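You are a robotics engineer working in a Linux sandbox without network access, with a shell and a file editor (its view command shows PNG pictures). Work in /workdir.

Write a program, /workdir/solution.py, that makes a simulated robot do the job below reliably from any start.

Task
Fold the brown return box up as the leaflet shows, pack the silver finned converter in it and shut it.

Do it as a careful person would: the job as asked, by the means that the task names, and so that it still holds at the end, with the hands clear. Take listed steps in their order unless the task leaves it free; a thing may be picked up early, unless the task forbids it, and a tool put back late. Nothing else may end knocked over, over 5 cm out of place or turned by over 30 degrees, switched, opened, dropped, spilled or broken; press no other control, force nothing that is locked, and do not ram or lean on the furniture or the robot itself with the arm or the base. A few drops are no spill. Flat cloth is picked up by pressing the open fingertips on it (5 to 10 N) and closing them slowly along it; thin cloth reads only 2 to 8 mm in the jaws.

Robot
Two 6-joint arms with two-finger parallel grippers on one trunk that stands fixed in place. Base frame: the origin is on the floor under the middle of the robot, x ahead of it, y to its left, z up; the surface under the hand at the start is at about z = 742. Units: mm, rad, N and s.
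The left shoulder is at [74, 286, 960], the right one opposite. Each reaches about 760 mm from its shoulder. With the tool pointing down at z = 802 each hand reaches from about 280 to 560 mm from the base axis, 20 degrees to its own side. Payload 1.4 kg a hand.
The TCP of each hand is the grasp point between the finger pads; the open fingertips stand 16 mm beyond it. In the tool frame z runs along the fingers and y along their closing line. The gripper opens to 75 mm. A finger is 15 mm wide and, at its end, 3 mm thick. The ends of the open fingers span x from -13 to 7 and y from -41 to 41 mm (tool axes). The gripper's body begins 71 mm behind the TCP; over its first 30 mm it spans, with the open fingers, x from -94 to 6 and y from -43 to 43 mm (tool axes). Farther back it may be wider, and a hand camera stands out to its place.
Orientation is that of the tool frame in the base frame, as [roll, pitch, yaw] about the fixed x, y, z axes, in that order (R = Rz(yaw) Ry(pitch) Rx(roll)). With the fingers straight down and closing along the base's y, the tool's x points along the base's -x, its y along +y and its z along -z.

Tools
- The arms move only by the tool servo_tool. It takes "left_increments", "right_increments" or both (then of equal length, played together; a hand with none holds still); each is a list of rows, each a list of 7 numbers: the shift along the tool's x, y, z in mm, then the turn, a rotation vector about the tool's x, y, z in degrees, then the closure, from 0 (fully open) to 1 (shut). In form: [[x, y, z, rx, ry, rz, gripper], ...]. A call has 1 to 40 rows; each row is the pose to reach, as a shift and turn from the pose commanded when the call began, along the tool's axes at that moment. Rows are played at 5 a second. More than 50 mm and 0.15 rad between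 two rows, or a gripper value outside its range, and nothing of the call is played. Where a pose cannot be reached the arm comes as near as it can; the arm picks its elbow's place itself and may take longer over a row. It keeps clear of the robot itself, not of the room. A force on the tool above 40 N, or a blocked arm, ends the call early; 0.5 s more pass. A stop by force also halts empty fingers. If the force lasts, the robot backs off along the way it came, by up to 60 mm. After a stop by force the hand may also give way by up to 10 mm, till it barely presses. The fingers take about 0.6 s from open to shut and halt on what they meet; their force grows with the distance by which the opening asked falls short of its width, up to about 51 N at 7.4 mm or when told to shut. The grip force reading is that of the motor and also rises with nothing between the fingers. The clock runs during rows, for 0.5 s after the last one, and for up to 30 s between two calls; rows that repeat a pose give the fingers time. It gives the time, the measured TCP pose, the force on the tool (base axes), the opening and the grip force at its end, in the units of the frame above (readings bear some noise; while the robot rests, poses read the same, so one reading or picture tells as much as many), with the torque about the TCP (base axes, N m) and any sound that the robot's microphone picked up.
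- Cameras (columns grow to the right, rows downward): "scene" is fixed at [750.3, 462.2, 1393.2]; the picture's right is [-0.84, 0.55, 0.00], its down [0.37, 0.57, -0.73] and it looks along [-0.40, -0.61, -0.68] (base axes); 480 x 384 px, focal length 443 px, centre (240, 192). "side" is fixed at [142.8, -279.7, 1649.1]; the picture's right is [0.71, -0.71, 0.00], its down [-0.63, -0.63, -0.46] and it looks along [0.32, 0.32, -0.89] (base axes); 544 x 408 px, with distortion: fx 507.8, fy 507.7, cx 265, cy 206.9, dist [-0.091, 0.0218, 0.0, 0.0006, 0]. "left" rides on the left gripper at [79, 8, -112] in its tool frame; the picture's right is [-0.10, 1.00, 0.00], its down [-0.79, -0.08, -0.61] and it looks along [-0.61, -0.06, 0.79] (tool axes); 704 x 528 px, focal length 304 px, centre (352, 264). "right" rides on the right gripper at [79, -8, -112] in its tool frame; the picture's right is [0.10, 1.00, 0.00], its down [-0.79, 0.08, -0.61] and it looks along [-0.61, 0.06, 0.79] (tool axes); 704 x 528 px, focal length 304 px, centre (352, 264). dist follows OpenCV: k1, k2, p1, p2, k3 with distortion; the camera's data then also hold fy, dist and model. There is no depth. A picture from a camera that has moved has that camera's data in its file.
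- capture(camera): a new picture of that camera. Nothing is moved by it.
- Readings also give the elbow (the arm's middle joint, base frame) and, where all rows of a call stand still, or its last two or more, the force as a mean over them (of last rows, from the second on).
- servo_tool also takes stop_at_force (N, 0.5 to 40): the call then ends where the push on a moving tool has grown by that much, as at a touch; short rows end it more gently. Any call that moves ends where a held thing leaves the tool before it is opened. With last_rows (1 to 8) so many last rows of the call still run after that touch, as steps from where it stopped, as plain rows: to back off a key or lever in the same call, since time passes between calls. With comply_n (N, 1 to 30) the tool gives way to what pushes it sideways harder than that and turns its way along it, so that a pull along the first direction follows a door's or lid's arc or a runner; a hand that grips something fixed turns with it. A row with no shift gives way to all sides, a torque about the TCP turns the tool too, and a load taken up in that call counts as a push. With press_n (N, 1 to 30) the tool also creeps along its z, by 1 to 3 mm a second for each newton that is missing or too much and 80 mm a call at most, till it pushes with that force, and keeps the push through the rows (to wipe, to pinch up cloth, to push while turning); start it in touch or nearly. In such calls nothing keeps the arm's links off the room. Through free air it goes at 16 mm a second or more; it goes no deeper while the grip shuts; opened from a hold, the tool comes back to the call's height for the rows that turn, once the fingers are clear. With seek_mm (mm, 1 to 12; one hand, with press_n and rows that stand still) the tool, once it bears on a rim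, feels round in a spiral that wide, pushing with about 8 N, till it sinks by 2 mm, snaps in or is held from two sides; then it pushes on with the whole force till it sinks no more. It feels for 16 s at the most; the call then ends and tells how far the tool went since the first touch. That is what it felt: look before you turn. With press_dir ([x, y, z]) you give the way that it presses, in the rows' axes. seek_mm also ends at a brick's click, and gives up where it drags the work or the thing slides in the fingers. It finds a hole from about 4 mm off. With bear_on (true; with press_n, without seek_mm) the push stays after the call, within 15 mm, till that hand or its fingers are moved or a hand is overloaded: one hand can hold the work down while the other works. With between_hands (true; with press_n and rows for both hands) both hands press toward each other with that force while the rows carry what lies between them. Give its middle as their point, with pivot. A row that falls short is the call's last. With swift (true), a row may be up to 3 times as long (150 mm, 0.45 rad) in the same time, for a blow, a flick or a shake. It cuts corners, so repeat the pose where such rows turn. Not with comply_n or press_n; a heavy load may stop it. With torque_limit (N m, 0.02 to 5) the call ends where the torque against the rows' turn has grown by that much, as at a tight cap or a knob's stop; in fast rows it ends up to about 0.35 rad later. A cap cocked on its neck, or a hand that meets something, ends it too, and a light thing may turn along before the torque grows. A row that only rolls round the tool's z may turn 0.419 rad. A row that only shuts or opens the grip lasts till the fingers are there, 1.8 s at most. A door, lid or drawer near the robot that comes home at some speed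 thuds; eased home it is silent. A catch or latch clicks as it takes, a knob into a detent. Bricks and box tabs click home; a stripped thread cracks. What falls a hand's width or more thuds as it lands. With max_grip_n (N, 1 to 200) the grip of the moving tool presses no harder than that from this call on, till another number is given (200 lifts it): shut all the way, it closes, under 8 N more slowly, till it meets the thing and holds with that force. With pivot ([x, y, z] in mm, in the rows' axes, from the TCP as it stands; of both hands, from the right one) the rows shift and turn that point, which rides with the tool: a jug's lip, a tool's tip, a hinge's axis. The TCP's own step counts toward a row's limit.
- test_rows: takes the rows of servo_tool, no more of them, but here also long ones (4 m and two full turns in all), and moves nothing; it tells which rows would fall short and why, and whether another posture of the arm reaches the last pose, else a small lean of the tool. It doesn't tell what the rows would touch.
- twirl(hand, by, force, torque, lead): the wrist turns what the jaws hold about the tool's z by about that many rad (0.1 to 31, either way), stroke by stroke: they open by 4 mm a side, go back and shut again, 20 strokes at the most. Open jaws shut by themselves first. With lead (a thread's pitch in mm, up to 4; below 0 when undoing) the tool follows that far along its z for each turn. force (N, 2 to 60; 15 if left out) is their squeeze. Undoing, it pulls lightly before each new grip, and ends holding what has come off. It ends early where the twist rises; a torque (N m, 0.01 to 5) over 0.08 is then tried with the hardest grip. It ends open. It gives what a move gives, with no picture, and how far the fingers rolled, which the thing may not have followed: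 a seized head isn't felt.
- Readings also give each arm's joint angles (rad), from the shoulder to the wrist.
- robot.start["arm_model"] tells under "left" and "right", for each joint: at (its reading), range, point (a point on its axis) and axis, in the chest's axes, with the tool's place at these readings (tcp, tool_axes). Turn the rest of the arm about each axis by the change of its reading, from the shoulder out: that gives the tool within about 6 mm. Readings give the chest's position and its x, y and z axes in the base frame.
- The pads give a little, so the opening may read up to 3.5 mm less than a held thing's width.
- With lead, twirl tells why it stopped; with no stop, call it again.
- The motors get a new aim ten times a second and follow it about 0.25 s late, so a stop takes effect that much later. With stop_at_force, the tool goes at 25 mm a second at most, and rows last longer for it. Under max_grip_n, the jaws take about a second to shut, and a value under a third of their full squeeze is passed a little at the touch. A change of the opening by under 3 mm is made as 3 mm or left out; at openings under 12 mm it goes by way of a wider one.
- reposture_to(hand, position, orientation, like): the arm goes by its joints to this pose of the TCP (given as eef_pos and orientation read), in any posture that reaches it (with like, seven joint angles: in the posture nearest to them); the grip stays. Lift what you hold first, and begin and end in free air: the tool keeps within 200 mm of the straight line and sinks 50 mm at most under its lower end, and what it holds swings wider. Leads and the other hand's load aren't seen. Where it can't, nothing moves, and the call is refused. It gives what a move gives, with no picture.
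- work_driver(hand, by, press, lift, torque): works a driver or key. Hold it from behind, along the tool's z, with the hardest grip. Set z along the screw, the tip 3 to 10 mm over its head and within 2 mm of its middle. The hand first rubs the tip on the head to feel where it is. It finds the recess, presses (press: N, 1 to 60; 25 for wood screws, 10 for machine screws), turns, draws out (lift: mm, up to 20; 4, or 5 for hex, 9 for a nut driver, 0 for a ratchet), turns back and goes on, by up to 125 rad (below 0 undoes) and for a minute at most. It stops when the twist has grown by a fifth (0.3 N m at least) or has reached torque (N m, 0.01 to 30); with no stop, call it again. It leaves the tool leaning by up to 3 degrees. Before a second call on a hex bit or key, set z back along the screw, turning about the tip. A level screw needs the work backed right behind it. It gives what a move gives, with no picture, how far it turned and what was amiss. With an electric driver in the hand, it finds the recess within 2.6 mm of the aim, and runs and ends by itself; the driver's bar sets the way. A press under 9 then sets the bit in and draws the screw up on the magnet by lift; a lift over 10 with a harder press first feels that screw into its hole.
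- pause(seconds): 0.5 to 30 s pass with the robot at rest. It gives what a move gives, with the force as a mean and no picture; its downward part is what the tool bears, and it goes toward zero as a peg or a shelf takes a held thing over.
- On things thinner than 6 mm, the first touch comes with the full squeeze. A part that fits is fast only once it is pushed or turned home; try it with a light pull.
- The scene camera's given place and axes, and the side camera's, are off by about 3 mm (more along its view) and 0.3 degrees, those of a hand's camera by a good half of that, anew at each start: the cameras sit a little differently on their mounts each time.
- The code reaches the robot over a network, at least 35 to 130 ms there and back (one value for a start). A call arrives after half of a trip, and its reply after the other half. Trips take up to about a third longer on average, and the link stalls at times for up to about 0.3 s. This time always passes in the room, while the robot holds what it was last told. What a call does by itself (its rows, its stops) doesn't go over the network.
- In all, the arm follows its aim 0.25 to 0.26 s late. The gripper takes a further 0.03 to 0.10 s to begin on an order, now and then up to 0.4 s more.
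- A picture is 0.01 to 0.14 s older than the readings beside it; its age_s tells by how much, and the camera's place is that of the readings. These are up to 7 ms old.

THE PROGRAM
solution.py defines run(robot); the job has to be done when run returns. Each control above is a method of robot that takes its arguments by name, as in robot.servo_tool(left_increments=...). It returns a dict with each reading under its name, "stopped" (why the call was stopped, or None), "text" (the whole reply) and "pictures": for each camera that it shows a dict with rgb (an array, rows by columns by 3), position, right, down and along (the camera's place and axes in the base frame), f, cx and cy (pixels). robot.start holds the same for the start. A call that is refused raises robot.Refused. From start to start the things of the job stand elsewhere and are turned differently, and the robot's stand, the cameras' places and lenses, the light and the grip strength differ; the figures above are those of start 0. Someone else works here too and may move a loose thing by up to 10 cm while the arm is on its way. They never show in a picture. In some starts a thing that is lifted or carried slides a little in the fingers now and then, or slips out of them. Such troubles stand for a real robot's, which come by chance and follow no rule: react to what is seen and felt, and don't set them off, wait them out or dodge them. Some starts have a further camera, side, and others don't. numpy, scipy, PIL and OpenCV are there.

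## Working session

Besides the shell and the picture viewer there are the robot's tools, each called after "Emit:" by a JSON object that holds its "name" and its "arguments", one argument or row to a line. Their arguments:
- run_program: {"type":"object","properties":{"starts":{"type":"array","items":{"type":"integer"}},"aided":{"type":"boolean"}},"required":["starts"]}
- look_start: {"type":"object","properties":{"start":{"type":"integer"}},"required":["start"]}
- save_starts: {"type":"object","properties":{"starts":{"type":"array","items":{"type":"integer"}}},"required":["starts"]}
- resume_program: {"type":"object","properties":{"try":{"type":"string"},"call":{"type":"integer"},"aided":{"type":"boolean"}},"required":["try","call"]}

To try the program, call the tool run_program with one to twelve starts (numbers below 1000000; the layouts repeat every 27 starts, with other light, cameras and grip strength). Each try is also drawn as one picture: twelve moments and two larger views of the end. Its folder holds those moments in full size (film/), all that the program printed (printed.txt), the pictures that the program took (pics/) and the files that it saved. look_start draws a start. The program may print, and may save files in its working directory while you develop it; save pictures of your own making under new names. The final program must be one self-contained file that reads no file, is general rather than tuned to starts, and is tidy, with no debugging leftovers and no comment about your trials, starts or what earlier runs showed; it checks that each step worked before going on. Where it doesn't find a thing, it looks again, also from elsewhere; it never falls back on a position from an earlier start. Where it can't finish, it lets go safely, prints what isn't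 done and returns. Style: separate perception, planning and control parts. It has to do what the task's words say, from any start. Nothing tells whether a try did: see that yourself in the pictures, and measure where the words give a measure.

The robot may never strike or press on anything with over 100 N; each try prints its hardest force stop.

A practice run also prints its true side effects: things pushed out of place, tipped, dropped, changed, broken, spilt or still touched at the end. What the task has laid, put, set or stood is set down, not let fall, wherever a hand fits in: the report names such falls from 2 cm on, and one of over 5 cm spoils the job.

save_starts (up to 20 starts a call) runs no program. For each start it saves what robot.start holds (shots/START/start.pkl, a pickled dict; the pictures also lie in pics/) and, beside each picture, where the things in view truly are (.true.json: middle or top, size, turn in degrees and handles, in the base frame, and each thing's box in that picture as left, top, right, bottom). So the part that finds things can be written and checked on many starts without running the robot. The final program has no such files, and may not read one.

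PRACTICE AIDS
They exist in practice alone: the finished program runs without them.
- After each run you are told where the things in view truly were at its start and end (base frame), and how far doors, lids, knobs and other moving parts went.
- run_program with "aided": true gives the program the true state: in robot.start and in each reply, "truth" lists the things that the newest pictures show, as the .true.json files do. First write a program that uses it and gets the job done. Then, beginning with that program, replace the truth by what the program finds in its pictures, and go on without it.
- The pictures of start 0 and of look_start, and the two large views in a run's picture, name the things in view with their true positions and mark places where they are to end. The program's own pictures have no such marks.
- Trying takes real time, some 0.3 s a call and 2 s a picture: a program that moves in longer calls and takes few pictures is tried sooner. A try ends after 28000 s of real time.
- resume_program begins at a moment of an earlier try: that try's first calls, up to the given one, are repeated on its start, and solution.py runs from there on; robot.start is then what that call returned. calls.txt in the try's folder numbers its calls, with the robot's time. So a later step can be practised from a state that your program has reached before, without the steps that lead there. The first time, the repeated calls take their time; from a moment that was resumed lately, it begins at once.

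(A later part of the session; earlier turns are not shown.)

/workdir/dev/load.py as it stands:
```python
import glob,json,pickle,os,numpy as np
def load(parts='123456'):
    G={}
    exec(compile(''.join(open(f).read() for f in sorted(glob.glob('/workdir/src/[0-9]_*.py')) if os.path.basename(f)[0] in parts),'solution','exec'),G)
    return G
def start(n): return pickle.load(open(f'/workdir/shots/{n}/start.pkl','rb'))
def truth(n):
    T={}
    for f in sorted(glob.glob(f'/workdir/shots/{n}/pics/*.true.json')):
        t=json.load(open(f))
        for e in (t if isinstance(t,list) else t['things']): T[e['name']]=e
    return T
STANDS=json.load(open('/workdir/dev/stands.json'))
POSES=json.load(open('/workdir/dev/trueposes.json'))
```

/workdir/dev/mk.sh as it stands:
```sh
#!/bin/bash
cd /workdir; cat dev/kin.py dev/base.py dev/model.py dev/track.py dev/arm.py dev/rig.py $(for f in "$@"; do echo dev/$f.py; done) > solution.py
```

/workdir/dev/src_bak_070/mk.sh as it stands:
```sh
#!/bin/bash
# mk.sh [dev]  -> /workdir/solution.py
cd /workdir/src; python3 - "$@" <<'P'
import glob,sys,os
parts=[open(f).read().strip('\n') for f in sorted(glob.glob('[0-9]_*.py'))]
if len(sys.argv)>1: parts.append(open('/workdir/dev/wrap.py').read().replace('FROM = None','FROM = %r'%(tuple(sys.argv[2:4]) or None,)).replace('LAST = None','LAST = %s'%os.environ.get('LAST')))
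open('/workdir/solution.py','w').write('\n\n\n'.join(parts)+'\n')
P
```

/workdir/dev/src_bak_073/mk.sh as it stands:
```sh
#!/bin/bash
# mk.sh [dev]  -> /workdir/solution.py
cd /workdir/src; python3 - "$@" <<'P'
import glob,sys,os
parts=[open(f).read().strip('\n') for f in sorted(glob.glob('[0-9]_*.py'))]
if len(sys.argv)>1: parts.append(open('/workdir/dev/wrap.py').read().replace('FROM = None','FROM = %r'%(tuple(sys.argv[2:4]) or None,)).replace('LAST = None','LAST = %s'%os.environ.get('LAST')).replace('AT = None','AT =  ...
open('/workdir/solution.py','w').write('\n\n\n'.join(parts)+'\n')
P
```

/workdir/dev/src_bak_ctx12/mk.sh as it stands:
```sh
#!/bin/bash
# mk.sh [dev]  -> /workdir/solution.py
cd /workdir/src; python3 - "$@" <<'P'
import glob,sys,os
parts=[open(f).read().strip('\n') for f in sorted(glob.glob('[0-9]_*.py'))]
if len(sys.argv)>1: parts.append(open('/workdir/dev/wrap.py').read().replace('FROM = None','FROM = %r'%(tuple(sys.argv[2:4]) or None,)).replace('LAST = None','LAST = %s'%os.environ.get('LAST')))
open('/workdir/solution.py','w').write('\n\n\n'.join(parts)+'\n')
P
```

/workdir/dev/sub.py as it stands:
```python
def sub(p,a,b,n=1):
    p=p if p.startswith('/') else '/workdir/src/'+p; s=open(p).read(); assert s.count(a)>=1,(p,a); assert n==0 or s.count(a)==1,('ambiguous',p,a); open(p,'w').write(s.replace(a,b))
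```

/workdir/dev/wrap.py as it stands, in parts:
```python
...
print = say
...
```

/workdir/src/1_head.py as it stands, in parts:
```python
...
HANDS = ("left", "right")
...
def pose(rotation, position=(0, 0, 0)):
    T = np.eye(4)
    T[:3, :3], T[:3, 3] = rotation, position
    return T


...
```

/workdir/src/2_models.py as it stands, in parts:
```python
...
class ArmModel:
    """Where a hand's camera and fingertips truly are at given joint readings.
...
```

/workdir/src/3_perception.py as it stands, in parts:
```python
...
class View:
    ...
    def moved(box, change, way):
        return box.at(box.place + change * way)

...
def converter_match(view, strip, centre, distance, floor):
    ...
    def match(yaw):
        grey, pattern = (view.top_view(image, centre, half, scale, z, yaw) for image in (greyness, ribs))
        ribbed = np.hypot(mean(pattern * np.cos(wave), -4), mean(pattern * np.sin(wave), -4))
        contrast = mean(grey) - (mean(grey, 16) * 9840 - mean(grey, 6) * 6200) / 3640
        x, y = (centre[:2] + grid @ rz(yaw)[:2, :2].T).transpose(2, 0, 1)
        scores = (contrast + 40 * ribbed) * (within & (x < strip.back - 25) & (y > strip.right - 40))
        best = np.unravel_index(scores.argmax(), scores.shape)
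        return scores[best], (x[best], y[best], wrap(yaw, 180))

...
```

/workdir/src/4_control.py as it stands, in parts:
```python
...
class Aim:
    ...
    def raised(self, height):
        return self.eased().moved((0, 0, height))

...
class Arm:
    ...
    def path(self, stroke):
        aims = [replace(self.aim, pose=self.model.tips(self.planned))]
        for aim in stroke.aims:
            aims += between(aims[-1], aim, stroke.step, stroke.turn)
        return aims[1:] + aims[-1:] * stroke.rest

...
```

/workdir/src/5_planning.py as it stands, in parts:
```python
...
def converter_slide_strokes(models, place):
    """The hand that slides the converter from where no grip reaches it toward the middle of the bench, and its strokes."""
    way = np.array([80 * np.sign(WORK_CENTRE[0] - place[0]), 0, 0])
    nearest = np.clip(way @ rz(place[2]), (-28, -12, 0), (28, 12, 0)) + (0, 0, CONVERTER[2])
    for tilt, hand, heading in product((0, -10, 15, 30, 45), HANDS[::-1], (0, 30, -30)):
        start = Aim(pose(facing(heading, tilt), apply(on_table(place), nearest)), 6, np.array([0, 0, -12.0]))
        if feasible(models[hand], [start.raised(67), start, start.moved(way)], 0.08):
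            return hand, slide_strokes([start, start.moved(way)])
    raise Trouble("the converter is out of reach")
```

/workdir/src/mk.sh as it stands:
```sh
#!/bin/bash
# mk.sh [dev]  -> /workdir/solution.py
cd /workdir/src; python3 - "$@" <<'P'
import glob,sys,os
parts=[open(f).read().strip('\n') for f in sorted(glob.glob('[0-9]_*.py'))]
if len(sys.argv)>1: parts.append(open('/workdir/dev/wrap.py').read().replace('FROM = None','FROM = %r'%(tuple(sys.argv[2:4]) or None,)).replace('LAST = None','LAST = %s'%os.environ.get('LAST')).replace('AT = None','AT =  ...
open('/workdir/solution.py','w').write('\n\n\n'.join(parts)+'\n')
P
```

```bash
cd /workdir; grep -v "joints allow" runs/076_start122/log.txt | cut -c1-150; sed -n '3,28p' runs/076_start122/trace.txt | cut -c1-80
```

```text
  converter 0 [208.1, -45.1, -4.0] score 2.50 true ([234.0, -39.0, 752.0], -4.0, 0)
  converter 1 [202.8, 29.6, 1.0] score 2.29 true ([223.0, 23.0, 752.0], 0.0, 0)
  look 2 (call 122) [370.7, 139.1, 28.5] misfit 0.01 err [-24.5, 2.1, 0.7]  
  converter 3 [198.3, 15.1, 0.0] score 2.42 true ([223.0, 23.0, 752.0], 0.0, 0)
   call 131 right hand out of reach, approached as far as the arm can: row 2 (row 2: the arm would meet the robot's body; short by 22.0 mm and 0.087 r
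Trying to put the converter out of the way: the right hand was kept from its path.
  look 4 (call 139) [370.7, 137.7, 28.4] misfit 0.02 err [-24.5, 0.7, 0.5]  
  converter 5 [199.8, 15.6, 0.0] score 2.36 true ([223.0, 23.0, 752.0], 0.0, 0)
   call 148 right hand out of reach, approached as far as the arm can: row 2 (row 2: the arm would meet the robot's body; short by 23.0 mm and 0.087 r
Trying to put the converter out of the way: the right hand was kept from its path.
  look 6 (call 156) [370.7, 138.0, 28.4] misfit 0.02 err [-24.5, 1.0, 0.5]  
  converter 7 [199.8, 16.1, 0.0] score 2.33 true ([223.0, 23.0, 752.0], 0.0, 0)
   call 165 right hand out of reach, approached as far as the arm can: row 2 (row 2: the arm would meet the robot's body; short by 22.0 mm and 0.087 r
Trying to put the converter out of the way: the right hand was kept from its path.
  look 8 (call 173) [370.7, 138.0, 28.4] misfit 0.02 err [-24.5, 1.0, 0.5]  
  converter 9 [200.3, 15.9, 1.0] score 2.37 true ([222.0, 23.0, 752.0], 0.0, 0)
   call 182 right hand out of reach, approached as far as the arm can: row 2 (row 2: the arm would meet the robot's body; short by 22.0 mm and 0.087 r
Trying to put the converter out of the way: the right hand was kept from its path.
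  look 10 (call 190) [370.7, 137.7, 28.4] misfit 0.02 err [-24.5, 0.7, 0.5]  
  converter 11 [198.3, 15.6, -1.0] score 2.39 true ([221.0, 22.0, 752.0], 0.0, 0)
   call 199 right hand out of reach, approached as far as the arm can: row 2 (row 2: the arm would meet the robot's body; short by 22.0 mm and 0.087 r
Trying to put the converter out of the way: the right hand was kept from its path.
  look 12 (call 207) [371.0, 137.7, 28.4] misfit 0.02 err [-24.2, 0.7, 0.5]  
  converter 13 [197.8, 15.3, -1.0] score 2.38 true ([221.0, 22.0, 752.0], 0.0, 0)
Trying to put the converter out of the way: the right hand was kept from its path.
  look 14 (call 224) [371.0, 137.7, 28.5] misfit 0.02 err [-24.2, 0.7, 0.7]  
  converter 15 [197.2, 12.0, -1.0] score 2.20 true ([219.0, 22.0, 752.0], 0.0, 0)
Trying to put the converter out of the way: the right hand was kept from its path.
  look 16 (call 241) [371.3, 137.7, 28.5] misfit 0.02 err [-23.9, 0.7, 0.7]  
  converter 17 [197.2, 15.5, 0.0] score 2.27 true ([218.0, 22.0, 752.0], 0.0, 0)
Trying to put the converter out of the way: the right hand was kept from its path.
  look 18 (call 258) [371.0, 137.7, 28.5] misfit 0.02 err [-24.2, 0.7, 0.7]  
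== 1 put the converter out of the way: FAILED, attempts 8, call 258, t 408
105 l aim (97 288 220) is (97 288 218) open 0.0 F[-0.2 -0.9 -0.6] o[0.9 1.4 1.1]
106 r aim (-203 -95 91) is (-203 -95 94) open 6.8 F[-0.1 -1.0 0.8] o[-0.3 -1.7 -
107 r aim (-203 -95 35) is (-200 -93 37) open 6.8 F[0.6 0.5 1.9] o[-0.2 -0.7 -1.
108 r aim (-203 -95 24) is (-209 -105 7) open 6.8 F[-0.4 0.1 1.2] o[0.2 -0.6 -0.
109 r aim (-133 -133 24) is (-91 -154 5) open 6.8 F[-1.8 -1.1 0.5] o[-0.4 -0.5 -
110 r aim (-133 -133 24) is (-139 -143 2) open 6.8 F[-1.4 -0.3 -1.7] o[-0.8 -0.4
111 r aim (-133 -133 94) is (-136 -134 90) open 6.8 F[0.1 0.8 -2.6] o[0.0 -0.4 -
112 r aim (-133 -133 94) is (-136 -134 90) open 6.8 F[0.3 0.3 -0.5] o[-0.2 -0.4 
113 r aim (-133 -133 94) is (-136 -134 90) open 23.8 F[0.9 -0.3 -1.3] o[0.1 -0.2
114 r aim (-133 -133 145) is (-133 -135 142) open 23.8 F[-4.3 -4.2 -1.0] o[0.0 -
115 r aim (-199 -158 190) is (-200 -158 189) open 0.0 F[2.5 1.8 0.9] o[0.1 -1.3 
116 l aim (-95 36 190) is (-93 36 189) open 0.0 F[1.9 0.1 0.5] o[1.8 1.0 0.3] | 
119 l aim (47 162 165) is (47 163 165) open 0.0 F[-1.5 0.0 -0.6] o[2.2 1.2 1.1] 
120 r aim (-109 -129 165) is (-110 -130 167) open 0.0 F[-1.4 -2.2 -1.2] o[-0.9 -
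123 l aim (-60 101 190) is (-60 102 189) open 0.0 F[1.1 1.3 0.6] o[-2.3 -2.1 -0.
124 r aim (-165 -92 190) is (-165 -93 190) open 0.0 F[2.7 0.6 0.8] o[1.2 0.4 0.3
127 l aim (99 288 220) is (97 286 218) open 0.0 F[0.0 -1.8 -0.8] o[1.9 0.9 -0.8]
128 r aim (-186 -40 91) is (-186 -40 93) open 6.0 F[-1.2 -1.6 0.6] o[-1.1 -1.1 -
129 r aim (-186 -40 35) is (-184 -39 40) open 6.0 F[0.8 0.3 0.9] o[-1.4 -1.0 -1.
130 r aim (-186 -40 24) is (-185 -41 24) open 6.0 F[1.3 1.8 10.2] o[-0.8 -1.0 -1
131 r aim (-116 -78 24) is (-192 -39 24) open 6.0 F[1.3 1.1 11.9] o[-0.7 -0.4 -0
132 r aim (-116 -78 24) is (-231 -32 34) open 6.0 F[-1.5 -1.2 0.1] o[-1.5 -2.1 -
133 r aim (-116 -78 24) is (-232 -31 34) open 24.0 F[0.2 -0.5 0.5] o[-0.4 -1.3 -
134 r aim (-116 -78 105) is (-222 -32 111) open 24.0 F[-3.4 -4.5 -1.6] o[-0.3 -0
135 N  F | [395.1, 137.0, 27.9] 
136 r aim (-110 -128 165) is (-112 -129 159) open 0.0 F[0.0 0.0 -1.5] o[-1.4 -1.
```

```bash
cd /workdir; python - <<'E'
import sys; sys.path.insert(0,'dev')
from sub import sub
f='5_planning.py'
sub(f,'''product((0, -10, 15, 30, 45), HANDS[::-1], (0, 30, -30)):''','''product((0, -12, -24, 15, 30, 45), HANDS[::-1], (0, 30, -30)):''')
sub(f,'''[start.raised(67), start, start.moved(way)], 0.08)''','''[start.raised(67), start.raised(-25), start.moved(way)], 0.08)''')
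E
cat > /tmp/map2.py <<'E'
import sys; sys.path.insert(0,'/workdir/dev')
from load import *
G=load(); globals().update(G)
S=start(0)
models={h:ArmModel(S,h) for h in HANDS}
def sl(p):
    try:
        h,s=converter_slide_strokes(models,p); z=s[0].aims[0].pose[:3,2]; return '%s%3d/%3d'%(h[0],np.degrees(np.arcsin(z[0])),np.degrees(np.arcsin(z[1])))
    except Trouble: return '   --   '
for x in (175,190,205,220,620,660):
    for y in (-140,-90,20,100):
        print(x,y,' '.join(sl(np.array([x,y,yaw])) for yaw in range(-90,90,30)),flush=True)
E
python /tmp/map2.py
```

```text
175 -140 r-24/  0 r-24/  0 r-24/  0 r-24/  0 r-24/  0 r-24/  0
175 -90 r-24/  0 r-24/  0 r-24/  0 r-24/  0 r-24/  0 r-24/  0
175 20 r-24/  0 r-24/  0 r-24/  0 r-24/  0 r-24/  0 r-24/  0
175 100 l-24/  0 l-24/  0 l-24/  0 l-24/  0 l-24/  0 l-24/  0
190 -140 r-24/  0 r-24/  0 r-24/  0 r-24/  0 r-24/  0 r-24/  0
190 -90 r-24/  0 r-24/  0 r-24/  0 r-24/  0 r-24/  0 r-24/  0
190 20 r-24/  0 r-24/  0 r-24/  0 r-24/  0 r-24/  0 r-24/  0
190 100 l-24/  0 r-20/ 11 r-20/ 11 r-20/ 11 r-20/ 11 r-20/ 11
205 -140 r-24/  0 r-24/  0 r-24/  0 r-24/  0 r-24/  0 r-24/  0
205 -90 r-24/  0 r-24/  0 r-24/  0 r-24/  0 r-24/  0 r-24/  0
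205 20 r-24/  0 r-24/  0 r-24/  0 r-24/  0 r-24/  0 r-24/  0
205 100 r-20/ 11 r-20/ 11 r-20/ 11 r-20/ 11 r-20/ 11 r-20/ 11
220 -140 r-24/  0 r-24/  0 r-24/  0 r-24/  0 r-24/  0 r-24/  0
220 -90 r-24/  0 r-24/  0 r-24/  0 r-24/  0 r-24/  0 r-24/  0
220 20 r-24/  0 r-24/  0 r-20/ 11 r-20/ 11 r-20/ 11 r-20/ 11
220 100 r-20/ 11 r-20/ 11 r-20/ 11 r-20/ 11 r-20/ 11 r-20/ 11
620 -140 r 29/  0 r 29/  0 r 29/  0 r 29/  0 r 29/  0 r 29/  0
620 -90 r 29/  0 r 29/  0 r 29/  0 r 29/  0 r 29/  0 r 29/  0
620 20 r 45/  0 l 29/  0 l 29/  0 l 25/-14 l 25/-14 r 45/  0
620 100 l 29/  0 l 29/  0 l 29/  0 l 29/  0 l 29/  0 l 29/  0
660 -140 r 45/  0 r 29/  0 r 29/  0 r 29/  0 r 29/  0 r 29/  0
660 -90 r 45/  0 r 45/  0 r 25/ 14 r 25/ 14 r 29/  0 r 29/  0
660 20 r 37/ 20 r 37/ 20 r 45/  0 r 45/  0 r 45/  0 r 45/  0
660 100 l 45/  0 l 29/  0 l 29/  0 l 29/  0 l 29/  0 l 45/  0
```

```bash
cd /workdir; LAST=1 src/mk.sh dev 074_start122 0; cat >> solution.py <<'E'
_pp = plan_parking
def plan_parking(models, strip, parking, start): return None if start[0] < 300 else _pp(models, strip, parking, start)
E
```

```text
(no output)
```

Emit:
{"name": "resume_program", "arguments": {
  "try": "074_start122",
  "call": 100,
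  "aided": true
}}

```text
start 122: the program ran to its end; ended at 349 s after 99 calls; force stops 0; side effects: none; picture: runs/077_start122/film.png
truly, at the start (base frame, mm): brown return box middle [395.0, 137.0, 741.0], turned -62.0 degrees; silver finned converter middle [234.0, -39.0, 752.0], turned -4.0 degrees; brown return box inside top [397.0, 137.0, 743.0], turned -62.0 degrees; brown return box left side middle [348.0, 226.0, 741.0], turned to 0.0 degrees (shut 90.0, open 0.0); brown return box left front ear middle [287.0, 193.0, 741.0], turned to -0.0 degrees (shut 90.0, open 0.0); brown return box left back ear middle [408.0, 257.0, 741.0], turned to 0.0 degrees (shut 90.0, open 0.0); brown return box right front ear middle [381.0, 16.0, 741.0], turned to -0.0 degrees (shut 90.0, open 0.0); brown return box inner wall middle [296.0, 84.0, 741.0], turned to 0.0 degrees (shut 90.0, open 0.0); burnt fan middle [229.0, -179.0, 754.0], turned -96.0 degrees; brown return box wall top middle [315.0, 94.0, 741.0], turned to -0.0 degrees (shut 90.0, open 0.0); tray middle [360.0, -160.0, 754.0], turned -90.0 degrees; brown return box front wall middle [335.0, 105.0, 741.0], turned to -0.0 degrees (shut 90.0, open 0.0); brown return box left lid wing middle [471.0, 279.0, 741.0], turned to 0.0 degrees (shut 90.0, open 0.0); brown return box back wall middle [456.0, 169.0, 741.0], turned to 0.0 degrees (shut 90.0, open 0.0); brown return box right side middle [442.0, 48.0, 741.0], turned to 0.0 degrees (shut 90.0, open 0.0); black test lead middle [344.0, 473.0, 744.0]
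truly, at the end (base frame, mm): brown return box middle [466.0, 140.0, 742.0], turned -37.0 degrees; silver finned converter middle [547.0, -53.0, 752.0], turned 0.0 degrees; brown return box inside top [467.0, 141.0, 743.0], turned -37.0 degrees; brown return box left lid wing middle [474.0, 301.0, 742.0], turned to 0.0 degrees (shut 90.0, open 0.0); brown return box left back ear middle [426.0, 254.0, 742.0], turned to 0.0 degrees (shut 90.0, open 0.0); brown return box inner wall middle [399.0, 50.0, 742.0], turned to 0.0 degrees (shut 90.0, open 0.0); brown return box right front ear middle [505.0, 24.0, 742.0], turned to 0.0 degrees (shut 90.0, open 0.0); brown return box wall top middle [412.0, 67.0, 742.0], turned to -0.0 degrees (shut 90.0, open 0.0); brown return box left side middle [386.0, 200.0, 742.0], turned to 0.0 degrees (shut 90.0, open 0.0); brown return box front wall middle [425.0, 85.0, 742.0], turned to -0.0 degrees (shut 90.0, open 0.0); brown return box lid middle [545.0, 245.0, 742.0], turned to 0.0 degrees (shut 90.0, open 0.0); brown return box back wall middle [507.0, 195.0, 741.0], turned to 0.0 degrees (shut 90.0, open 0.0); tray middle [360.0, -160.0, 754.0], turned -90.0 degrees; brown return box lid flap middle [580.0, 292.0, 742.0], turned to -0.0 degrees (shut 90.0, open 0.0); brown return box right side middle [547.0, 80.0, 742.0], turned to 0.0 degrees (shut 90.0, open 0.0); black test lead middle [344.0, 473.0, 744.0]
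truly, parts that move: brown return box left side turns from 90 (shut) to 0 (open) degrees: 0 at the start, 0 to 0 on the way, 0 at the end; brown return box left front ear turns from 90 (shut) to 0 (open) degrees: -0 at the start, -0 to -0 on the way, 0 at the end; brown return box left back ear turns from 90 (shut) to 0 (open) degrees: 0 at the start, 0 to 0 on the way, 0 at the end; brown return box right front ear turns from 90 (shut) to 0 (open) degrees: -0 at the start, -0 to -0 on the way, 0 at the end; brown return box inner wall turns from 90 (shut) to 0 (open) degrees: 0 at the start, 0 to 0 on the way, 0 at the end; brown return box wall top turns from 90 (shut) to 0 (open) degrees: -0 at the start, -0 to -0 on the way, -0 at the end; brown return box front wall turns from 90 (shut) to 0 (open) degrees: -0 at the start, -0 to -0 on the way, -0 at the end; brown return box left lid wing turns from 90 (shut) to 0 (open) degrees: 0 at the start, 0 to 0 on the way, 0 at the end
== 1 put the converter out of the way: ok, attempts 4, call 199, t 349
```

```bash
cd /workdir; grep -v "joints allow" runs/077_start122/log.txt | cut -c1-150; sed -n '3,40p' runs/077_start122/trace.txt | grep -v " l aim" | cut -c1-80
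```

```text
  converter 0 [208.1, -45.1, -4.0] score 2.55 true ([234.0, -39.0, 752.0], -4.0, 0)
  converter 1 [202.0, 28.8, 2.0] score 2.24 true ([223.0, 23.0, 752.0], 0.0, 0)
  look 2 (call 123) [371.1, 139.1, 28.5] misfit 0.01 err [-24.1, 2.1, 0.7]  
  converter 3 [197.5, 15.8, 0.0] score 2.44 true ([223.0, 23.0, 752.0], 0.0, 0)
  converter 4 [282.7, -3.9, 38.0] score 2.76 true ([310.0, 2.0, 752.0], 38.0, 0)
  look 5 (call 146) [396.9, 160.1, 39.9] misfit 0.01 err [-23.3, 2.1, 0.7]  
  converter 6 [284.6, -2.3, 39.0] score 2.80 true ([310.0, 2.0, 752.0], 38.0, 0)
  converter 7 [366.9, -43.2, 54.0] score 2.79 true ([387.0, -30.0, 752.0], 53.0, 0)
  look 8 (call 168) [442.6, 142.1, 53.8] misfit 0.01 err [-23.6, 2.1, 0.8]  
  converter 9 [366.1, -40.5, 54.0] score 2.83 true ([387.0, -30.0, 752.0], 53.0, 0)
  converter 10 [361.3, -23.3, 54.0] score 3.06 true ([387.0, -30.0, 752.0], 53.0, 0)
  converter 11 [524.8, -66.1, 0.0] score 2.82 true ([547.0, -53.0, 752.0], 0.0, 0)
  look 12 (call 199) [442.3, 142.9, 53.6] misfit 0.01 err [-23.9, 2.9, 0.6]  
== 1 put the converter out of the way: ok, attempts 4, call 199, t 349
106 r aim (-203 -95 91) is (-202 -96 93) open 6.0 F[-1.2 -2.3 0.0] o[0.0 -0.3 -1
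107 r aim (-203 -95 35) is (-201 -95 39) open 6.0 F[-1.0 -1.1 1.3] o[-0.5 -1.2 -
108 r aim (-203 -95 24) is (-190 -104 2) open 6.0 F[2.4 0.7 5.0] o[-0.1 -0.8 -0.
109 r aim (-133 -133 24) is (-123 -143 2) open 6.0 F[-7.1 -1.5 6.3] o[-1.0 -0.6 
110 r aim (-133 -133 24) is (-121 -141 2) open 6.0 F[-3.6 -1.1 7.3] o[-0.5 -0.3 
111 r aim (-133 -133 94) is (-133 -133 90) open 6.0 F[6.3 4.4 -0.9] o[0.0 0.2 -0
112 r aim (-133 -133 94) is (-133 -133 90) open 6.0 F[0.9 1.1 -0.7] o[-0.6 -0.6 
113 r aim (-133 -133 94) is (-133 -133 91) open 24.0 F[3.7 1.6 0.1] o[0.3 -0.8 -
114 r aim (-117 -142 141) is (-106 -139 125) open 24.0 F[3.4 1.5 -0.6] o[-0.1 -0
115 N  F | [395.3, 137.0, 27.7] 
116 r aim (-199 -158 190) is (-198 -157 189) open 0.0 F[1.9 1.2 0.5] o[0.4 -0.9 
121 r aim (-109 -129 165) is (-110 -130 168) open 0.0 F[-1.0 -1.0 0.1] o[-0.8 -0
125 r aim (-165 -93 190) is (-164 -94 188) open 0.0 F[1.6 1.3 1.4] o[3.2 1.0 0.7
129 r aim (-187 -39 91) is (-187 -40 92) open 6.0 F[-1.7 -2.3 0.3] o[-1.5 -1.0 -
130 r aim (-187 -39 35) is (-187 -39 38) open 6.0 F[-0.4 -0.3 0.4] o[-1.2 -1.8 -
131 r aim (-187 -39 24) is (-186 -41 26) open 6.0 F[-2.7 -1.9 12.1] o[-1.0 -1.7 
132 r aim (-116 -77 24) is (-104 -82 25) open 6.0 F[-6.5 -1.6 14.5] o[-0.8 -1.6 
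133 r aim (-116 -77 24) is (-103 -80 25) open 6.0 F[2.6 1.3 13.4] o[-0.8 -1.6 -0
134 r aim (-116 -77 94) is (-108 -77 85) open 6.0 F[-3.6 -3.4 -1.9] o[-0.2 -1.7 
135 r aim (-116 -77 94) is (-108 -77 85) open 6.0 F[-1.4 -2.2 -1.6] o[-0.8 -0.3 
136 r aim (-116 -77 94) is (-106 -76 87) open 24.0 F[-1.7 -1.0 -1.2] o[-0.1 -1.1
137 r aim (-100 -86 141) is (-94 -83 124) open 24.0 F[1.0 1.3 -1.3] o[-1.2 -0.3 
138 N  F | [420.2, 158.0, 39.2] 
139 r aim (-172 -104 190) is (-172 -105 188) open 0.0 F[1.9 2.1 1.3] o[-2.2 -1.2
144 r aim (-110 -128 165) is (-110 -127 165) open 0.0 F[-1.8 -0.3 0.1] o[0.8 -0.
148 r aim (-235 -83 190) is (-234 -83 189) open 0.0 F[2.1 0.1 0.4] o[2.2 -0.1 0.
152 r aim (-163 -65 91) is (-161 -64 92) open 6.0 F[-1.9 -1.6 -0.2] o[-1.5 -1.5 
153 r aim (-163 -65 35) is (-162 -64 37) open 6.0 F[0.4 1.2 0.8] o[-0.7 -0.7 -0.
154 r aim (-163 -65 24) is (-162 -65 23) open 6.0 F[0.4 1.6 10.5] o[0.0 -1.2 -1.
```

```bash
cd /workdir; sed -i 's/(y > strip.right - 40)/(y > strip.right - 55)/' src/3_perception.py; cp -r src dev/src_bak_077; src/mk.sh dev
```

```text
(no output)
```

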